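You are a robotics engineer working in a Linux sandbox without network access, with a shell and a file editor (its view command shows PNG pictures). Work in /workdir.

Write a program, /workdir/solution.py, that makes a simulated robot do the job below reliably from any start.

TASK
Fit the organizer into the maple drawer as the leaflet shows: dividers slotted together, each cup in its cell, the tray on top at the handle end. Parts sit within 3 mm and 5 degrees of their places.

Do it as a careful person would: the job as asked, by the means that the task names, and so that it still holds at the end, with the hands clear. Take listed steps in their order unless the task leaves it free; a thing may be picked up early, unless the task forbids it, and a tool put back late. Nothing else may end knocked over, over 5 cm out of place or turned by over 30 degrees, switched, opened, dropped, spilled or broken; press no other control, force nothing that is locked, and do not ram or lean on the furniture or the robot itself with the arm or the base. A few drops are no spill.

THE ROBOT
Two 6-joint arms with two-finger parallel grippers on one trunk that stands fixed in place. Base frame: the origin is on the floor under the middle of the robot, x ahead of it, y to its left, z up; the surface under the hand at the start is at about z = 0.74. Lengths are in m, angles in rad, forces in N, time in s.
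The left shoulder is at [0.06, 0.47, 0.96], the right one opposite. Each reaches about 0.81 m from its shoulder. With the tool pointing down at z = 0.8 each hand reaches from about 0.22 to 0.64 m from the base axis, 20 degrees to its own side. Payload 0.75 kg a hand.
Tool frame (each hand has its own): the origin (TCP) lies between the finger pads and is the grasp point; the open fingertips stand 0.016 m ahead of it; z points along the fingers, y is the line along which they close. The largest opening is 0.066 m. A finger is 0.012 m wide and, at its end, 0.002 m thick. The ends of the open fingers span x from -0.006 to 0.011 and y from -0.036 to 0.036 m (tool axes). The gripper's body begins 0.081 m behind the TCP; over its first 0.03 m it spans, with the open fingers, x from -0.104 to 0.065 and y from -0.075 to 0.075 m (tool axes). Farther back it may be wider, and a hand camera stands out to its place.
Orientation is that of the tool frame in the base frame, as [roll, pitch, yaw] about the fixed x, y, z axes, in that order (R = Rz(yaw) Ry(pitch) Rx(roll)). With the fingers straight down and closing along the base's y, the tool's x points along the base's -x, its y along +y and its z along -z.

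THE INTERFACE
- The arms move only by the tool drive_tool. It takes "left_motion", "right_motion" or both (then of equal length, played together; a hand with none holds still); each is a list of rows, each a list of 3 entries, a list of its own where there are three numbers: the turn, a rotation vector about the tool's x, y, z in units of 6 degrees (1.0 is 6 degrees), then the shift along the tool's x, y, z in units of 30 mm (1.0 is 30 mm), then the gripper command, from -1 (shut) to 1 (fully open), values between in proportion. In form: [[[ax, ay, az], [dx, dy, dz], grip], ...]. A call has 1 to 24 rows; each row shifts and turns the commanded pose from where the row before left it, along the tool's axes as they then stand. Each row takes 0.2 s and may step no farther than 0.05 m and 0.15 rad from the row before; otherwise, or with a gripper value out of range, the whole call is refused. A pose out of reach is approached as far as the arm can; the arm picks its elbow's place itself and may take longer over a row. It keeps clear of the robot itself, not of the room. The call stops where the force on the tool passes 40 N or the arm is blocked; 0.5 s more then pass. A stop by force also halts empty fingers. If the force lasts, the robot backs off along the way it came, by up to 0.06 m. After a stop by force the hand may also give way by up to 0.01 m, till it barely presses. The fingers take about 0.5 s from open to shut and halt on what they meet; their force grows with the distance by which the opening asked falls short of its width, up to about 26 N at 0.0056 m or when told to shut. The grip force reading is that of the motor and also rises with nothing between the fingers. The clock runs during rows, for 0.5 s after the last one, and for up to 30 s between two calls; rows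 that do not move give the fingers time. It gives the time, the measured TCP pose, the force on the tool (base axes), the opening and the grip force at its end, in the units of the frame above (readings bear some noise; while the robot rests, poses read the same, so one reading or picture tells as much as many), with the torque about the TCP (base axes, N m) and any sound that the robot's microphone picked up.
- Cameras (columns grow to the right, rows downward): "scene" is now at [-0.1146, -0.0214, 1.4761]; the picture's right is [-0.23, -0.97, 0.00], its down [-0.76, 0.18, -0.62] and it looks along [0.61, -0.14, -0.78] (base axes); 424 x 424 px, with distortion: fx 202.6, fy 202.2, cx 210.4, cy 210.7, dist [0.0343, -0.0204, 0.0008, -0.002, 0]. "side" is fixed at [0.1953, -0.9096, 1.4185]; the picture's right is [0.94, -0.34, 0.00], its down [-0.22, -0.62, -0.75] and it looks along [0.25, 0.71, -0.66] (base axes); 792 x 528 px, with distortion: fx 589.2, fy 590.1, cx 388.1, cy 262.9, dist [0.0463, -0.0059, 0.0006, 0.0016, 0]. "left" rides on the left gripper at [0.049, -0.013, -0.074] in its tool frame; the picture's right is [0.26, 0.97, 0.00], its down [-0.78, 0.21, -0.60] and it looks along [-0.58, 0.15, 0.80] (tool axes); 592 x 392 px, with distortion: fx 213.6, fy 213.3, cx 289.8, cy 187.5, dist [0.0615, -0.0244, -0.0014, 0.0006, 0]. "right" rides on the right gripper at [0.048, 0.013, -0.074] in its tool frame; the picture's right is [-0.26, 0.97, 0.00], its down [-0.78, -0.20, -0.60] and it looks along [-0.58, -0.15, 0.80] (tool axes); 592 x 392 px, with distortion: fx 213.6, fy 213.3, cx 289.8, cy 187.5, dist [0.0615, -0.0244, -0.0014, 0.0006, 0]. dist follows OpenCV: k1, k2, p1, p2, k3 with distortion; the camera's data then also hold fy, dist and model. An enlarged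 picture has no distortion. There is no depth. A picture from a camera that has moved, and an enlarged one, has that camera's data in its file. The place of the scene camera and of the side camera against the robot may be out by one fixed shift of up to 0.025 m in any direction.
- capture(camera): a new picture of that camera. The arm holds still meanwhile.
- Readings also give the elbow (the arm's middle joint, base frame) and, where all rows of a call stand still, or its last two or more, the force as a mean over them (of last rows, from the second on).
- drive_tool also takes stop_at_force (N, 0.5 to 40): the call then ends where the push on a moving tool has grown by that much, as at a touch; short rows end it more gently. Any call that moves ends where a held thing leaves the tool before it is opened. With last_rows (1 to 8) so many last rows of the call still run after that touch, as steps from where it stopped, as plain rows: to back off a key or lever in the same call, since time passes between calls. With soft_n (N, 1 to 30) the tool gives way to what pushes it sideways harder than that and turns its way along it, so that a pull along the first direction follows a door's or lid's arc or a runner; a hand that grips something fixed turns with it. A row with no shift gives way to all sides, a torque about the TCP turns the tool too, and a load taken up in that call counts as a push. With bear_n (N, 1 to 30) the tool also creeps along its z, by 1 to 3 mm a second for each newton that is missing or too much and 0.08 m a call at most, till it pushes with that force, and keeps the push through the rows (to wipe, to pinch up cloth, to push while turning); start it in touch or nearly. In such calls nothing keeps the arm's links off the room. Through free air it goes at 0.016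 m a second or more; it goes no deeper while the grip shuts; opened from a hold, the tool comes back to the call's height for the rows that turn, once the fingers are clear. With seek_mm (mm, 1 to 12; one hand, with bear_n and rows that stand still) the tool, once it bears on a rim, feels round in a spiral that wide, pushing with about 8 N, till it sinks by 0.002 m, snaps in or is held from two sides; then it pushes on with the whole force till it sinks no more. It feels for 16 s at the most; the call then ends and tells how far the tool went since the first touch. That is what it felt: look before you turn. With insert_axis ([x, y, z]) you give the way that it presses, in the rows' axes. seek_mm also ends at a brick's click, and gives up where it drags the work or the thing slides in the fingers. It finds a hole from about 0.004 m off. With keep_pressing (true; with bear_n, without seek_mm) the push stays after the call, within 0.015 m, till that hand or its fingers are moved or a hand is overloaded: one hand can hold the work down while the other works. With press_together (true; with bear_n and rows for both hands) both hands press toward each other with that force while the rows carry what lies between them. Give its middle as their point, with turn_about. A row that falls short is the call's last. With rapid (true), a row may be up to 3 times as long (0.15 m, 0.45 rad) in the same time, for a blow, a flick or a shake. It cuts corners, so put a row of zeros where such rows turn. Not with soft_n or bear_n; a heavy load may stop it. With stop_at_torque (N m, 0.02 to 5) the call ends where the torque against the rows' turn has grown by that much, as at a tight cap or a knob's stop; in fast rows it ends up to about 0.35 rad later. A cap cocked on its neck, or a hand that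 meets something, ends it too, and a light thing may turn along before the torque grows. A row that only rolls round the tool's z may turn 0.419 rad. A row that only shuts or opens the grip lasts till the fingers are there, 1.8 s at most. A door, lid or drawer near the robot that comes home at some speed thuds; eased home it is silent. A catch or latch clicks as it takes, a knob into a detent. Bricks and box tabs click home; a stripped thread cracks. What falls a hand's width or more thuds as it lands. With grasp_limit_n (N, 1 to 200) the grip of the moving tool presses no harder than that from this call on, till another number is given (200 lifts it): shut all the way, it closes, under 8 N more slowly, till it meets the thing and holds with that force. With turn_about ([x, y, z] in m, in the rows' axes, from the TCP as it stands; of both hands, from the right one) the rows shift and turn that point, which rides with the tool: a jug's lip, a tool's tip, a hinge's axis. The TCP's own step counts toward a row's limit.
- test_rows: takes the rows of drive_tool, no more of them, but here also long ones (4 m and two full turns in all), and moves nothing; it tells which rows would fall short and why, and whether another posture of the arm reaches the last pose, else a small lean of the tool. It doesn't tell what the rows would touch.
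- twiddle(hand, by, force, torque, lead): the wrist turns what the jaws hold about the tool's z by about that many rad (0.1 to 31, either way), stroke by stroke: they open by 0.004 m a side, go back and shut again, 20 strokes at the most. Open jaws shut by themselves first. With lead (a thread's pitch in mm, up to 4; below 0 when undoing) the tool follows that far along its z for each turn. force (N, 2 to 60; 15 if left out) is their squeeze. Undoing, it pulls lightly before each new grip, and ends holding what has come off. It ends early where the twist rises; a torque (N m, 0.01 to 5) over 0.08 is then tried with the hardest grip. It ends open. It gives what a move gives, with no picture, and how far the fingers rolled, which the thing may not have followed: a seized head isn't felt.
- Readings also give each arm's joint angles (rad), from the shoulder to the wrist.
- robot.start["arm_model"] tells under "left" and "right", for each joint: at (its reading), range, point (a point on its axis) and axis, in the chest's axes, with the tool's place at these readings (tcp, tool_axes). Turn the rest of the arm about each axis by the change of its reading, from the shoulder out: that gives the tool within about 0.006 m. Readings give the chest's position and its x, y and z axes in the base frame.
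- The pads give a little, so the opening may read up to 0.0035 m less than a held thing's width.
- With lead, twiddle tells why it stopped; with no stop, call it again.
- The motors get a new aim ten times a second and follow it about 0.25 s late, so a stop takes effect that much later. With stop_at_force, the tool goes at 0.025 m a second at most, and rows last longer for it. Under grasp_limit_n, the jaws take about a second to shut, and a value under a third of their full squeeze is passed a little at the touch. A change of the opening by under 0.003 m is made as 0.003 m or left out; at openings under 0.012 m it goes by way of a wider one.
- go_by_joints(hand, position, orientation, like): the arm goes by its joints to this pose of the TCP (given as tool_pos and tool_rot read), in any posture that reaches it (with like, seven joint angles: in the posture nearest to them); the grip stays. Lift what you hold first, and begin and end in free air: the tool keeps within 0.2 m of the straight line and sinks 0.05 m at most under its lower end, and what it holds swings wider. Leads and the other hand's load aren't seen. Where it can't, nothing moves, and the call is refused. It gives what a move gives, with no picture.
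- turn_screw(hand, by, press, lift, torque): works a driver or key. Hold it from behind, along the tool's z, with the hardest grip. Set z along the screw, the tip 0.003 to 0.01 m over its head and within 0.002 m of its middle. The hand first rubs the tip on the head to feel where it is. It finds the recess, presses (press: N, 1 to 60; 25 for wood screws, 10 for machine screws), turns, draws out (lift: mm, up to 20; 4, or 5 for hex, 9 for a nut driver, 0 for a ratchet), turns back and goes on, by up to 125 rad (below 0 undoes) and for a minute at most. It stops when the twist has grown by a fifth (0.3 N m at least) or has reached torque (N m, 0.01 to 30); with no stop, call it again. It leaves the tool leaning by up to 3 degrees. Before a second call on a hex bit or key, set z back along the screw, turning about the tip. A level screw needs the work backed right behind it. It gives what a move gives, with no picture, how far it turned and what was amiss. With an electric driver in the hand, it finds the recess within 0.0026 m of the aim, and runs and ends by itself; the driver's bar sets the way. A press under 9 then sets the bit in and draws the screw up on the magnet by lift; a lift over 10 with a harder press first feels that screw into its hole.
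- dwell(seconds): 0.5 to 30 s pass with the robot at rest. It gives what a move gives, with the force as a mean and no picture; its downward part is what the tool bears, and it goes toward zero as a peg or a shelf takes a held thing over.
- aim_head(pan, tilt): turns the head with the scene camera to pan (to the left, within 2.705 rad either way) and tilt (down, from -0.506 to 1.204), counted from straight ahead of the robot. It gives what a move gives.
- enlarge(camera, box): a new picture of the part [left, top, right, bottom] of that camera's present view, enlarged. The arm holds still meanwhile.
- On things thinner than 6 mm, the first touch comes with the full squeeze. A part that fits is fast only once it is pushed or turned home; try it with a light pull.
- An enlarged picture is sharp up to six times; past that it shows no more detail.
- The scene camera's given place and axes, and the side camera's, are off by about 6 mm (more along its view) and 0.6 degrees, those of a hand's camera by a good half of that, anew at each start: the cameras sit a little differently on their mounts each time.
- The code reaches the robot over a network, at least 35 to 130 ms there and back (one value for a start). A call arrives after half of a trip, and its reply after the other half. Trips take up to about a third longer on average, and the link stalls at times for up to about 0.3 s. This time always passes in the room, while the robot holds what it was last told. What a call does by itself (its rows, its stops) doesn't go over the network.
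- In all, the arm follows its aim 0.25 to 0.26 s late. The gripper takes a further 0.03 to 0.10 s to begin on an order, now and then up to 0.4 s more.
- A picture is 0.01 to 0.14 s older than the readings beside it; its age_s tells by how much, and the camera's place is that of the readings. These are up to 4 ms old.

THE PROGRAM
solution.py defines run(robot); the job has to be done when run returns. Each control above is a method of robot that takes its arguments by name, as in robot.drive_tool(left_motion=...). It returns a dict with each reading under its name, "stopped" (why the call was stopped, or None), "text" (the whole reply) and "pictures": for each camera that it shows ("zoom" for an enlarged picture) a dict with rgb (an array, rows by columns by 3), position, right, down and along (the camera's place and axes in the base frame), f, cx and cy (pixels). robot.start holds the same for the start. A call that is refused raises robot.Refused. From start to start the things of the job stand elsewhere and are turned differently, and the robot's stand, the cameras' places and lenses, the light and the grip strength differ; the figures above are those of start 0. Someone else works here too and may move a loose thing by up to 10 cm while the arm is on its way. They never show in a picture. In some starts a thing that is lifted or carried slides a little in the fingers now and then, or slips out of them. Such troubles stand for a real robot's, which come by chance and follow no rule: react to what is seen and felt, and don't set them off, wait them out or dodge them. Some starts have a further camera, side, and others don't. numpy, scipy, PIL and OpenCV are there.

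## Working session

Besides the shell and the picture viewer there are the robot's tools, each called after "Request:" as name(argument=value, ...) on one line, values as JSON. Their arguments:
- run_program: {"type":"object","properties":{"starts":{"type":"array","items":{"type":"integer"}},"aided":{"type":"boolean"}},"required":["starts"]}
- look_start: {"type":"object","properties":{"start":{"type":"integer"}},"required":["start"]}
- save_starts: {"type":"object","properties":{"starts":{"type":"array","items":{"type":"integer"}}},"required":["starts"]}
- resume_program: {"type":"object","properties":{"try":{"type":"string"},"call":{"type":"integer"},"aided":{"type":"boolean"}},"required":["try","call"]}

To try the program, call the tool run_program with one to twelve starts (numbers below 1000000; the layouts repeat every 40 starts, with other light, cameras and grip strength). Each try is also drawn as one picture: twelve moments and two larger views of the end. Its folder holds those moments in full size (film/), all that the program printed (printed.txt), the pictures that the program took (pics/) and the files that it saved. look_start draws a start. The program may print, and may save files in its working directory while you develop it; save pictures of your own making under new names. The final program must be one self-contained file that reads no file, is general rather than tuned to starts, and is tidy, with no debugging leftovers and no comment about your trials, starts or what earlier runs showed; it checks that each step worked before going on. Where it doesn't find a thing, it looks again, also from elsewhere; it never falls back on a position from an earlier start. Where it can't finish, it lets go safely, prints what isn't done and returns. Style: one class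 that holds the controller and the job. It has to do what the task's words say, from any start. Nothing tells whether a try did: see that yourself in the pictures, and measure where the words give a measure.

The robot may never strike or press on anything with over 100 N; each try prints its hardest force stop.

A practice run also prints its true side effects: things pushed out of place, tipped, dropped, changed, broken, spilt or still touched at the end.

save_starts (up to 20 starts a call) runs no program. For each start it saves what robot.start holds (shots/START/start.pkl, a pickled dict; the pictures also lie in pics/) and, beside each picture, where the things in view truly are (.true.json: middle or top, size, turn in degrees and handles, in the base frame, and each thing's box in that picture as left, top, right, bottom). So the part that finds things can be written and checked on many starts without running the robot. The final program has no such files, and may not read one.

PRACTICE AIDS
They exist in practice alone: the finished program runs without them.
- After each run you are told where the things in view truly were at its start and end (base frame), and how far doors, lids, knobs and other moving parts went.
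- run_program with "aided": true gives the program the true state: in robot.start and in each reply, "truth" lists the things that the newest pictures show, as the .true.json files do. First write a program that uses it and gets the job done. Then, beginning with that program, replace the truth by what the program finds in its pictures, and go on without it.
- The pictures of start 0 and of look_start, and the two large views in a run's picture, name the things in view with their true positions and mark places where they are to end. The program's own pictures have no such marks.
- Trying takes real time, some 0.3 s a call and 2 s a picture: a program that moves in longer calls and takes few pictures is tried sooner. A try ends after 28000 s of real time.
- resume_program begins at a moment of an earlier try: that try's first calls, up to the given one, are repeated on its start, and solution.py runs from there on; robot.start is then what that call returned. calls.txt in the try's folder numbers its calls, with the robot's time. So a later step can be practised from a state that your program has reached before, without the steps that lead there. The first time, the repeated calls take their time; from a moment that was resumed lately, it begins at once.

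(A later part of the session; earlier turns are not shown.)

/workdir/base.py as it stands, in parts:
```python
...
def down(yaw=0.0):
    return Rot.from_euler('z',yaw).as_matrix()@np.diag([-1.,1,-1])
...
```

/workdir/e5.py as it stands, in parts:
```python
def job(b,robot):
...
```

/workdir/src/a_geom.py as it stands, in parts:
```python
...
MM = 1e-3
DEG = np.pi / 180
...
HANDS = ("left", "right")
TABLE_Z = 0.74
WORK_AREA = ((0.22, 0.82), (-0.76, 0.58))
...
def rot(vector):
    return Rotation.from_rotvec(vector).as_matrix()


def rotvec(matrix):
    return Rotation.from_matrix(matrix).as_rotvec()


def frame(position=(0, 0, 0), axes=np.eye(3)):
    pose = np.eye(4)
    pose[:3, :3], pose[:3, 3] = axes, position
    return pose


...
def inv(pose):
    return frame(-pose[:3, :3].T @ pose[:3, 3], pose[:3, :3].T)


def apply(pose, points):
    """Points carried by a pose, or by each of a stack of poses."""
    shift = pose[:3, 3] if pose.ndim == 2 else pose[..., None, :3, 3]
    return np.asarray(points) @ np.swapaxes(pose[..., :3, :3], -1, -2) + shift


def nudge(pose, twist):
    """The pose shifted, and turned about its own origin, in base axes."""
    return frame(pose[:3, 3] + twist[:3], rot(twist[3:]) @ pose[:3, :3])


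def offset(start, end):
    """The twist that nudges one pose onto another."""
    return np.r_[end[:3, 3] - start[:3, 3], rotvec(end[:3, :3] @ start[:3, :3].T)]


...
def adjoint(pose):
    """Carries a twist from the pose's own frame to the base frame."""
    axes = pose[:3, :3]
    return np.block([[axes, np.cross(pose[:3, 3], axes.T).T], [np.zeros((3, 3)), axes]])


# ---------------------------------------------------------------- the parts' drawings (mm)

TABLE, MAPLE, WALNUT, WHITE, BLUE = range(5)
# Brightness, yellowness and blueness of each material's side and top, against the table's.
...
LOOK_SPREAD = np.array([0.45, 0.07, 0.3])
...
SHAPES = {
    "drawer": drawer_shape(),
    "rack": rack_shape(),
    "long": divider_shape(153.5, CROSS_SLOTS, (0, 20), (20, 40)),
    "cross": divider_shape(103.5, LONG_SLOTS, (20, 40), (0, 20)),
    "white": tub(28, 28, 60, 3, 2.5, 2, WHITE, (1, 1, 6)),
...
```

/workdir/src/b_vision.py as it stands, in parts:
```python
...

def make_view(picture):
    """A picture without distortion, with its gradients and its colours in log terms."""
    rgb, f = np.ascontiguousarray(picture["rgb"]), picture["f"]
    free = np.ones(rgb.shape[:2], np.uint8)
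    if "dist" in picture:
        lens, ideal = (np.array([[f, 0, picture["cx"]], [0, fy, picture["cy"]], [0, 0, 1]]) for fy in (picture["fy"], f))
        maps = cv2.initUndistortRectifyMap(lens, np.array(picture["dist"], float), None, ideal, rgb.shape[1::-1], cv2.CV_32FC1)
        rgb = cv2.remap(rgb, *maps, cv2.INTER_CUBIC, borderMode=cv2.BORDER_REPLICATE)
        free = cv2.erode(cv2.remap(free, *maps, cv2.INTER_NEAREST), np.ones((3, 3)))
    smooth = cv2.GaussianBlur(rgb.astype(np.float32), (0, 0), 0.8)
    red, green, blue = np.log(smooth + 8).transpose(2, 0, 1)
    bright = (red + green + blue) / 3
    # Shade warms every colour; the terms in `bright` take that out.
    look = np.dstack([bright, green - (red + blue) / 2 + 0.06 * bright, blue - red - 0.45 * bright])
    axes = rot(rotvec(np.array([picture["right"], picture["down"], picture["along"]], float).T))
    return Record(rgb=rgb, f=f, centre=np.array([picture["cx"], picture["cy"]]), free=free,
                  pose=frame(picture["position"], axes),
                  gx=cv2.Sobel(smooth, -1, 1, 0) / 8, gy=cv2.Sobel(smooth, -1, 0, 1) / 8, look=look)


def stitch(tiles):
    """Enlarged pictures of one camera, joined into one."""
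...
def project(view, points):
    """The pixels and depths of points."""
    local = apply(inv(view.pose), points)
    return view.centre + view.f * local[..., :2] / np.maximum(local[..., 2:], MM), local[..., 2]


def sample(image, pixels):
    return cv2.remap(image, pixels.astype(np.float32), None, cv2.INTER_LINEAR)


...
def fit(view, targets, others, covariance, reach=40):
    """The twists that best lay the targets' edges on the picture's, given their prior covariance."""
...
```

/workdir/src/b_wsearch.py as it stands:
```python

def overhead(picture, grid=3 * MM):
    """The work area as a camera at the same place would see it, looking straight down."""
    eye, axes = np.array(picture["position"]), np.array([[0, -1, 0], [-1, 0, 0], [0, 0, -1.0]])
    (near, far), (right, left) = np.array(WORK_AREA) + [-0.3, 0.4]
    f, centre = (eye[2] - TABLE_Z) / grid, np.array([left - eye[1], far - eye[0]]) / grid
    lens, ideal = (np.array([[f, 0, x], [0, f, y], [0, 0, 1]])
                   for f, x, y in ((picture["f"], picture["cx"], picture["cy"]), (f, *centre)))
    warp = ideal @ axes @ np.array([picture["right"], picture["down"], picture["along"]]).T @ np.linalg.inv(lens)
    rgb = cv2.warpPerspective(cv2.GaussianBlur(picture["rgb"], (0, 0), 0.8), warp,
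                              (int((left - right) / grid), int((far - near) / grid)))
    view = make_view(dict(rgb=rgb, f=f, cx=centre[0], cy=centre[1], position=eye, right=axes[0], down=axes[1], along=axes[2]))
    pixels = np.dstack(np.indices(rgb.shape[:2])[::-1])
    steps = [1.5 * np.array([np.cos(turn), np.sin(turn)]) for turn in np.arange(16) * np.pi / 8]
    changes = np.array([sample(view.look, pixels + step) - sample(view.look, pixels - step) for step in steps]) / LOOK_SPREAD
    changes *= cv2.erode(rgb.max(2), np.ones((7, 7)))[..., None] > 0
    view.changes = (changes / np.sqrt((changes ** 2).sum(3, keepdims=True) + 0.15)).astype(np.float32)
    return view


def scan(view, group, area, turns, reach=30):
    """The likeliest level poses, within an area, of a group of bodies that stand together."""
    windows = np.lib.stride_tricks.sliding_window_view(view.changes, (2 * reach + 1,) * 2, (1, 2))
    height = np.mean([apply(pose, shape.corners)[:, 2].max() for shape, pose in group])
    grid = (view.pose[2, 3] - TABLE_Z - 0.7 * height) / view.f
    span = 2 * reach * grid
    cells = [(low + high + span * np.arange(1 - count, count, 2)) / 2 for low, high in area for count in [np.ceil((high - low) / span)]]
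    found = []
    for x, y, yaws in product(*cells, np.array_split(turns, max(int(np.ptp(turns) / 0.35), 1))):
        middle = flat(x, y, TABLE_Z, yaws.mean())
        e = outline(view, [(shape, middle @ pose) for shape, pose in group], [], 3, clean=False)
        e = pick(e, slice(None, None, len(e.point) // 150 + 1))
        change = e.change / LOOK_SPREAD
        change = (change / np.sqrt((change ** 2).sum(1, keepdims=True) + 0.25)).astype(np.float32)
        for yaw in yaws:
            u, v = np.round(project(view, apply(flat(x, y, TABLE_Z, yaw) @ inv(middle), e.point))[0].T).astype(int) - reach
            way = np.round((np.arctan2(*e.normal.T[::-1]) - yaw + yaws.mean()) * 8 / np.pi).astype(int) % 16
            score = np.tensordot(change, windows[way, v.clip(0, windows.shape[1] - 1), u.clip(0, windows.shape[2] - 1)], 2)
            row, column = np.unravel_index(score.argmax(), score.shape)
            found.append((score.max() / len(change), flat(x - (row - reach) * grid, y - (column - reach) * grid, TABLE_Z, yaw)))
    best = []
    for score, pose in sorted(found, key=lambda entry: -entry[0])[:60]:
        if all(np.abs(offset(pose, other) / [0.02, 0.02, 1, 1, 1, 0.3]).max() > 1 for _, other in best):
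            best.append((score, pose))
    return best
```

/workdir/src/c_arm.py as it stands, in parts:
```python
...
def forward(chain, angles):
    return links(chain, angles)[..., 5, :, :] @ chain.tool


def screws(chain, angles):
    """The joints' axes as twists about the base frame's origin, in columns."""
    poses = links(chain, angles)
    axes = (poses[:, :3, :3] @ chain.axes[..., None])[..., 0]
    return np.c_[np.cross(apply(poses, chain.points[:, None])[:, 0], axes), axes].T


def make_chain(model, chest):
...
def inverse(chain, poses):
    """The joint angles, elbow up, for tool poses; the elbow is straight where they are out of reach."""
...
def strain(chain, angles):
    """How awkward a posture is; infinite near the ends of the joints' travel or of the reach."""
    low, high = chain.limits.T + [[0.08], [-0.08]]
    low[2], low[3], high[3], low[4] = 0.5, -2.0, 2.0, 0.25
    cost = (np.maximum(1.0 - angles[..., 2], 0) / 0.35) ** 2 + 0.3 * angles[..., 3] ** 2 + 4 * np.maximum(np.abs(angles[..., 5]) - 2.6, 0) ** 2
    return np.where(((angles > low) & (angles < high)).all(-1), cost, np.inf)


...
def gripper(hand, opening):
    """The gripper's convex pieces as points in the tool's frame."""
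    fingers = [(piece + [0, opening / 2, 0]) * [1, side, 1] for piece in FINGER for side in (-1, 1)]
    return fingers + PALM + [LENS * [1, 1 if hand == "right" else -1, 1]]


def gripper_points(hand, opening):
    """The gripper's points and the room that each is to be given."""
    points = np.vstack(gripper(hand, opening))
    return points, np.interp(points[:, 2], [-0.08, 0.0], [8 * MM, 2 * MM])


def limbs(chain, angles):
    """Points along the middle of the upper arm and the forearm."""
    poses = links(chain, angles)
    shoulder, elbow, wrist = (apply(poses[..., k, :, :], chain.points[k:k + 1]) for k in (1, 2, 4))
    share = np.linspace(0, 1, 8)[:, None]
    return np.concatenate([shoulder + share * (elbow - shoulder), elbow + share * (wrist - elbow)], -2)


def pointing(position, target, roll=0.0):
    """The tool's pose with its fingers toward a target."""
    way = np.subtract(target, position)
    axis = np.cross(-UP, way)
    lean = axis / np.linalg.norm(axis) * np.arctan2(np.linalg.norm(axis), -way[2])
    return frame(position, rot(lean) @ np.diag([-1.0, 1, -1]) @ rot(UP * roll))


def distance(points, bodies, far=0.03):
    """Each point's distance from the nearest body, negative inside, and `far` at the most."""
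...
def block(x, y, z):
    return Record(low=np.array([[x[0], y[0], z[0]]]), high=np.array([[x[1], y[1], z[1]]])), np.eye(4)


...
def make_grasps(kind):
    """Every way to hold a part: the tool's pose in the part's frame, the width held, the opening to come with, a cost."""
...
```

```bash
cd /workdir && cat > src/d_robot.py <<'E'


# ---------------------------------------------------------------- the robot at work

# A joint stops this far short of its aim, and droops by about this much (rad).
FRICTION = np.array([4.3, 12.5, 7.0, 2.7, 2.2, 7.0]) * 1e-3
SAG = np.array([0.0, -22.0, -4.0, 0.0, 0.0, 0.0]) * 1e-3
JOINT_ERROR = np.array([0.03, 0.025, 0.035, 0.06, 0.05, 0.04])
BACK_OFF = frame((0, 0, -0.06))
CARRY_Z = TABLE_Z + 0.125
PARTNER = dict(zip(HANDS, HANDS[::-1]))
WATCH_FROM = {"left": (0.34, 0.32, 1.10), "right": (0.34, -0.46, 1.10)}


def spread(shift, turn):
    """Six standard deviations from millimetres and degrees."""
    return np.r_[np.ones(3) * shift * MM, np.ones(3) * turn * DEG]


PLAY = spread(0.4, 0.17)


class Fitter:
    """Estimates where everything is, drives the arms, and does the job."""

    def __init__(self, robot):
        self.robot = robot
        start = robot.start
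        self.lens = start["pictures"]
        self.kind = {"drawer": "drawer", "rack": "rack", **{name: kind for name, (kind, _) in PLAN.items()}}
        self.grasps = {kind: make_grasps(kind) for kind, _ in PLAN.values()}
        self.chain = {hand: make_chain(start["arm_model"][hand], np.array(start["chest position"])) for hand in HANDS}
        self.angles, self.width = {}, {}
        self.note(start)
        self.sag = {hand: SAG.copy() for hand in HANDS}
        self.aim = {hand: forward(self.chain[hand], self.angles[hand] + SAG) for hand in HANDS}
        self.opening = dict.fromkeys(HANDS, FULL_OPENING)
        self.rest = {hand: inverse(self.chain[hand], pointing(WATCH_FROM[hand], (0.5, -0.08, TABLE_Z))) for hand in HANDS}
        nodes = ["scene camera", *self.kind] + [hand + part for hand in HANDS for part in ("", " joints", " camera")]
        self.slot = {name: slice(6 * k, 6 * k + 6) for k, name in enumerate(nodes)}
        self.covariance = np.zeros((6 * len(nodes),) * 2)
        self.parent, self.local, self.slack, self.mount = {}, {}, {}, {}
        for hand in HANDS:
            self.slack[hand] = np.zeros(6)
            self.mount[hand] = inv(forward(self.chain[hand], self.angles[hand])) @ camera_pose(self.lens[hand])
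            self.set(hand, hand + " joints", self.pose(hand + " joints"), PLAY)
            self.set(hand + " camera", hand, self.pose(hand) @ self.mount[hand], spread(2.5, 0.25))
            self.covariance[self.slot[hand + " joints"], self.slot[hand + " joints"]] = np.diag(JOINT_ERROR ** 2)

    # ------------------------------------------------------------ the estimate: a tree of poses

    def pose(self, name):
        if name is None:
            return np.eye(4)
        if name.endswith(" joints"):
            hand = name.split()[0]
            return forward(self.chain[hand], self.angles[hand] + self.slack[hand])
        return self.pose(self.parent[name]) @ self.local[name]

    def influence(self, name):
        """How the errors of the state move a node, as twists about the base frame's origin."""
        if name is None:
            return np.zeros((6, len(self.covariance)))
        result = self.influence(self.parent.get(name))
        if name.endswith(" joints"):
            hand = name.split()[0]
            result[:, self.slot[name]] = screws(self.chain[hand], self.angles[hand] + self.slack[hand])
        else:
            result[:, self.slot[name]] = adjoint(self.pose(name))
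        return result

    def set(self, name, parent, pose, deviations, about=None):
        """Starts a node afresh at a pose, riding on a parent."""
        self.parent[name], self.local[name] = parent, inv(self.pose(parent)) @ pose
        self.covariance[self.slot[name]] = self.covariance[:, self.slot[name]] = 0
        self.loosen(name, deviations, about)

    def loosen(self, name, deviations, about=None):
        """Allows that a node has moved, along and about the axes of the given pose or its own."""
        root = np.diag(deviations) if about is None else adjoint(inv(self.pose(name)) @ about) * deviations
        self.covariance[self.slot[name], self.slot[name]] += root @ root.T

    def correct(self, change):
        for name, slot in self.slot.items():
            if name in self.local:
                self.local[name] = self.local[name] @ nudge(np.eye(4), change[slot])
            elif name.endswith(" joints"):
                self.slack[name.split()[0]] += change[slot]

    def bodies(self, names):
        return [(SHAPES[self.kind[name]], self.pose(name)) for name in names]

    def known(self, *but):
        return [name for name in self.kind if name in self.local and name not in but]

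    def held(self, hand):
        return [name for name in PLAN if self.parent.get(name) == hand]

    def corners(self, *names):
        return np.vstack([apply(pose, shape.corners) for shape, pose in self.bodies(names)])

    # ------------------------------------------------------------ looking

    def shoot(self, camera, points=None):
        """A picture, enlarged to the given points if there are any."""
        if points is None:
            picture = self.robot.capture(camera=camera)["pictures"][camera]
        else:
            lens = self.lens[camera]
            size = np.array(lens["rgb"].shape[1::-1])
            whole = Record(pose=self.pose(camera + " camera"), f=lens["f"], centre=np.array([lens["cx"], lens["cy"]]))
            pixels = project(whole, points)[0].clip(0, size)
            half = np.clip(((np.ptp(pixels, axis=0) + 8) / size).max(), 1 / 6, 1) * size / 2
            middle = np.clip((pixels.min(0) + pixels.max(0)) / 2, half, size - half)
            box = np.round(np.r_[middle - half, middle + half]).astype(int).tolist()
            picture = self.robot.enlarge(camera=camera, box=box)["pictures"]["zoom"]
        if camera in HANDS:
            self.angles[camera] = inverse(self.chain[camera], camera_pose(picture) @ inv(self.mount[camera]))
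        return picture

    def view(self, camera, picture):
        """The picture, seen from where the camera truly is, with the robot's own parts struck out."""
        view = make_view(picture)
        view.pose = self.pose(camera + " camera")
        ball = 0.045 * np.vstack([np.eye(3), -np.eye(3)])
        for hand in HANDS:
            pieces = [apply(self.pose(hand), piece) for piece in gripper(hand, self.width[hand])]
            if hand == camera:
                pieces = pieces[:2 * len(FINGER)]
            else:
                pieces += [(limb[:, None] + ball).reshape(-1, 3) for limb in np.split(limbs(self.chain[hand], self.angles[hand]), 2)]
            for piece in pieces:
                pixels, depth = project(view, piece)
                if (depth > 0.008).any():
                    hull = cv2.convexHull(pixels[depth > 0.008].clip(-9000, 9000).astype(np.int32))
                    cv2.fillConvexPoly(view.free, hull, 0)
                    cv2.polylines(view.free, [hull], True, 0, 1 + int(2 * MM * view.f / max(depth.max(), 0.1)))
        return view

    def measure(self, camera, picture, names, reach=40):
        """Corrects the estimate by a picture; gives the share of each thing's edges that it confirms."""
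        view, shares = self.view(camera, picture), {}
        for attempt in range(3):
            view.pose, eye = self.pose(camera + " camera"), self.influence(camera + " camera")
            slope = np.vstack([adjoint(frame(-self.pose(name)[:3, 3])) @ (self.influence(name) - eye) for name in names])
            prior = slope @ self.covariance @ slope.T + 1e-10 * np.eye(len(slope))
            found = fit(view, self.bodies(names), self.bodies(self.known(*names)), prior, reach)
            if found is None:
                break
            shares.update((name, share) for name, share, count in zip(names, found.share, found.count) if count >= 10)
            confirmed = [name for name in names if shares.get(name, 1) > CONFIRMED]
            if len(confirmed) < len(names):
                names = confirmed
                if names:
                    continue
                break
            gain = self.covariance @ slope.T
            self.correct(gain @ np.linalg.solve(prior, found.twist))
            if attempt < 2 and np.abs(found.twist.reshape(-1, 6) / spread(12, 1.5)).max() > 1:
                reach = 3
                continue
            self.covariance -= gain @ np.linalg.solve(np.eye(len(slope)) + found.information @ prior, found.information) @ gain.T
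            self.covariance = (self.covariance + self.covariance.T) / 2
            break
        return shares

    def look(self, camera, names, points=None):
        return self.measure(camera, self.shoot(camera, points), names)

    def panorama(self):
        """The whole work area, enlarged."""
        square = np.array(list(product((-0.2, 0.2), (-0.2, 0.2), (0,))))
        lens = self.lens["scene"]
        whole = Record(pose=self.pose("scene camera"), f=lens["f"], centre=np.array([lens["cx"], lens["cy"]]))
        middles = project(whole, [(0.5, y, TABLE_Z + 0.02) for y in (0.3, -0.08, -0.45)])[0].astype(int)
        return stitch([self.robot.enlarge(camera="scene", box=[int(u - 64), int(v - 64), int(u + 64), int(v + 64)])["pictures"]["zoom"]
                       for u, v in middles])

    def search(self, picture, group, area, step):
        """Looks over an area for things that stand together ({name: pose in the group}); takes them into the estimate."""
        shapes = [(SHAPES[self.kind[name]], pose) for name, pose in group.items()]
        first, others = next(iter(group)), self.bodies(self.known(*group))
        view = self.view("scene", picture)
        above = overhead(view, others)
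        results = []
        for _, guess in scan(above, shapes, area, np.arange(0, 360 / SYMMETRY[self.kind[first]], step) * DEG)[:4]:
            ray = np.r_[guess[:3, 3] - view.pose[:3, 3], 0, 0, 0] * (0.025 if first == "drawer" else 0.004)
            lean = 1 if first in ("drawer", "rack") else 5
            whole = np.diag(spread(3, [lean, lean, step]) ** 2) + np.outer(ray, ray)
            placed = [(shape, guess @ pose) for shape, pose in shapes]
            carry = np.vstack([adjoint(frame(guess[:3, 3] - pose[:3, 3])) for _, pose in placed])
            found = fit(view, placed, others, carry @ whole @ carry.T)
            if found is not None:
                results.append((found.good.mean(), found.score, nudge(guess, found.twist[:6])))
        share, _, pose = max(results, key=lambda result: result[0], default=(0, 0, None))
        return pose if share > CONFIRMED else None

    # ------------------------------------------------------------ moving

    def note(self, reply):
        for hand in HANDS:
            turn = Rotation.from_euler("xyz", reply[hand + "_tool_rot"]).as_matrix()
            self.angles[hand] = inverse(self.chain[hand], frame(reply[hand + "_tool_pos"], turn))
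            self.width[hand] = reply[hand + "_grip_width"]

    def joints(self, hand, poses):
        """The joint readings at which the tool is truly at these poses."""
        return inverse(self.chain[hand], poses @ inv(self.local[hand])) - self.slack[hand]

    def drive(self, hand, aims):
        """Plays commanded poses as rows; gives the reason if the robot stopped."""
        rows, before = [], self.angles[hand]
        for aim in aims:
            step = offset(np.eye(4), inv(self.aim[hand]) @ aim)
            count = int(max(np.linalg.norm(step[:3]) / 0.045, np.linalg.norm(step[3:]) / 0.14)) + 1
            for k in range(count):
                shift = rot(-step[3:] * k / count) @ step[:3] / count
                rows.append([(step[3:] / count / (6 * DEG)).tolist(), (shift / 0.03).tolist(), 2 * self.opening[hand] / FULL_OPENING - 1])
            self.aim[hand] = aim
        for first in range(0, len(rows), 24):
            reply = self.robot.drive_tool(**{hand + "_motion": rows[first:first + 24]})
            self.note(reply)
            if reply["stopped"]:
                self.aim[hand] = forward(self.chain[hand], self.angles[hand] + self.sag[hand])
                break
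        # The part of the arm's error that the joint offsets don't explain changes as the arm moves.
        kept, slot = np.exp(-0.03 - np.abs(self.angles[hand] - before).max() / 0.3), self.slot[hand]
        self.local[hand] = nudge(np.eye(4), kept * offset(np.eye(4), self.local[hand]))
        self.covariance[slot] *= kept
        self.covariance[:, slot] *= kept
        self.loosen(hand, PLAY * np.sqrt(1 - kept ** 2))
        return reply["stopped"]

    def follow(self, hand, postures, adapt=True):
        """Leads the joints through postures, one to a row, making up for their friction and sag."""
        steps = np.diff(np.vstack([self.angles[hand], postures]), axis=0)
        travel = np.abs(steps).max(1, keepdims=True) + 1e-9
        lead = FRICTION * np.clip(steps / travel * travel.sum() / 1.2e-3, -1, 1)
        aims = forward(self.chain[hand], postures + self.sag[hand] + lead)
        stopped = self.drive(hand, [*aims, aims[-1], aims[-1]])
        if adapt and not stopped:
            self.sag[hand] += 0.6 * np.clip(postures[-1] - self.angles[hand], -0.02, 0.02)
        return stopped

    def move(self, hand, goal, speed=0.06, adapt=True):
        """Takes the tool straight to a pose."""
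        start = self.pose(hand)
        twist = offset(start, goal)
        count = int(max(np.linalg.norm(twist[:3]), 0.2 * np.linalg.norm(twist[3:])) / speed / 0.2) + 1
        return self.follow(hand, self.joints(hand, np.array([nudge(start, twist * share) for share in eased(count)])), adapt)

    def steer(self, hand, goal, points, tolerance, tries=6):
        """Moves till the given points, which ride with the tool, are within a tolerance (x, y, z) of where the goal has them."""
        for _ in range(tries):
            miss = apply(goal @ inv(self.pose(hand)), points) - points
            if np.linalg.norm(miss / tolerance, axis=1).max() < 1:
                return True
            before = self.pose(hand)
            if self.move(hand, goal):
                raise RuntimeError("the arm was stopped")
            points = apply(self.pose(hand) @ inv(before), points)
        return False

    def jaws(self, hand, opening):
        self.opening[hand] = opening
        self.drive(hand, [self.aim[hand]] * 3)

    def obstacles(self, *but):
        """The table, the things that stand on it, and the room behind the drawer where the leaflet stands."""
        result = [block((-1, 2), (-2, 2), (0, TABLE_Z))]
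        if "drawer" in self.local:
            corners = self.corners("drawer")
            result.append(block((corners[:, 0].max() + 0.07, 2), corners[:, 1].mean() + np.array([-0.3, 0.3]), (0, 1.02)))
        return result + self.bodies(self.known(*but))

    def cloud(self, hand):
        """Points on the gripper and on what it holds, in the tool's frame."""
        parts = [apply(self.local[name], SHAPES[self.kind[name]].points[::8]) for name in self.held(hand)]
        return np.vstack([gripper_points(hand, self.opening[hand])[0], *parts])

    def clearance(self, hand, postures):
        """The least distance of the arm from everything else in each posture, up to 3 cm."""
        other = PARTNER[hand]
        points = apply(forward(self.chain[hand], postures + self.slack[hand]), self.cloud(hand))
        gap = distance(points, self.obstacles(*self.held(hand))).min(-1)
        for theirs, room in ((apply(self.pose(other), self.cloud(other)), 0.0), (limbs(self.chain[other], self.angles[other]), 0.06)):
            tree = cKDTree(theirs)
            for mine, own in ((points, 0.0), (limbs(self.chain[hand], postures), 0.06)):
                gap = np.minimum(gap, tree.query(mine, distance_upper_bound=0.03 + room + own)[0].min(-1) - room - own)
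        return gap

    def travel(self, hand, goal):
        """Goes to a posture by a way that keeps clear of everything."""
        start, chain = self.angles[hand], self.chain[hand]
        ends = self.clearance(hand, np.array([start, goal]))
        random = np.random.default_rng(0)
        middle = forward(chain, (start + goal) / 2)
        bends = [(start + goal) / 2]
        bends += [inverse(chain, nudge(middle, np.r_[-0.3 * rise, 0, rise, 0, 0, 0] + random.normal(size=6) * spread(400, 60) * rise))
                  for rise in np.linspace(0.03, 0.25, 60)]
        best = -np.inf, None
        for bend in bends:
            path = curve(start, bend, goal, np.linspace(0, 1, 25))
            need = np.minimum(0.025, np.interp(np.linspace(0, 1, 25), [0, 0.15, 0.85, 1], [ends[0] - MM, 0.025, 0.025, ends[1] - MM]))
            if np.isfinite(strain(chain, path[3:-3])).all():
                best = max(best, ((self.clearance(hand, path) - need).min(), bend), key=lambda entry: entry[0])
                if best[0] >= 0:
                    break
        if best[0] < -0.018:
            raise RuntimeError("no free way for the arm")
        path = curve(start, best[1], goal, np.linspace(0, 1, 25))
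        count = int(np.abs(np.diff(path, axis=0) * [1.3, 1.3, 1.3, 1, 1, 0.7]).max(1).sum() / 0.075) + 3
        if self.follow(hand, curve(start, best[1], goal, eased(count))):
            raise RuntimeError("the arm was stopped")
E
cat >> src/a_geom.py <<'E'
E
python - <<'E'
s=open('/workdir/src/a_geom.py').read()
s=s.replace('''

# ---------------------------------------------------------------- the parts' drawings (mm)''','''

def eased(count):
    """Shares of a way, one for each of so many rows, with a soft start and end."""
    share = np.arange(1, count + 1) / count
    return share - 0.7 * np.sin(2 * np.pi * share) / (2 * np.pi)


def curve(start, middle, end, shares):
    """Points on the parabola through three points."""
    shares = shares[:, None]
    return start + shares * (end - start) + 4 * shares * (1 - shares) * (middle - (start + end) / 2)


# ---------------------------------------------------------------- the parts' drawings (mm)''')
open('/workdir/src/a_geom.py','w').write(s)
s=open('/workdir/src/b_vision.py').read()
s=s.replace('''def make_view(picture):''','''CONFIRMED = 0.45  # the share of a thing's edges that a picture must show


def camera_pose(picture):
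    return frame(picture["position"], rot(rotvec(np.array([picture["right"], picture["down"], picture["along"]], float).T)))


def make_view(picture):''')
s=s.replace('''    axes = rot(rotvec(np.array([picture["right"], picture["down"], picture["along"]], float).T))
''','')
s=s.replace('''free=free,
                  pose=frame(picture["position"], axes),
''','''free=free, pose=camera_pose(picture),
''')
open('/workdir/src/b_vision.py','w').write(s)
s=open('/workdir/src/b_wsearch.py').read()
old=s[s.index('def overhead'):s.index('def scan')]
new='''def overhead(view, known, grid=3 * MM):
    """The changes of colour, by direction, as a camera at the same place would see them looking straight down."""
    eye, axes = view.pose[:3, 3], np.array([[0, -1, 0], [-1, 0, 0], [0, 0, -1.0]])
    (near, far), (right, left) = np.array(WORK_AREA) + [-0.3, 0.4]
    above = Record(pose=frame(eye, axes), f=(eye[2] - TABLE_Z) / grid, centre=np.array([left - eye[1], far - eye[0]]) / grid)
    above.free = np.ones((int((far - near) / grid), int((left - right) / grid)), np.uint8)
    pixels = np.dstack(np.indices(above.free.shape)[::-1])
    source = project(view, eye + np.dstack([(pixels - above.centre) / above.f, above.free]) @ axes)[0]
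    look = cv2.GaussianBlur(sample(cv2.GaussianBlur(view.look, (0, 0), 0.6), source), (0, 0), 0.7)
    free = cv2.erode(sample(view.free * (view.rgb.max(2) > 0), source), np.ones((5, 5)))
    for shape, pose in known:
        cv2.fillConvexPoly(free, cv2.convexHull(project(above, apply(pose, shape.points))[0].astype(np.int32)), 0)
    steps = [1.5 * np.array([np.cos(turn), np.sin(turn)]) for turn in np.arange(16) * np.pi / 8]
    changes = np.array([sample(look, pixels + step) - sample(look, pixels - step) for step in steps]) / LOOK_SPREAD.astype(np.float32)
    above.changes = changes * free[..., None] / np.sqrt((changes ** 2).sum(3, keepdims=True) + 0.15)
    return above


'''
open('/workdir/src/b_wsearch.py','w').write(s.replace(old,new))
E
```

```text
(no output)
```

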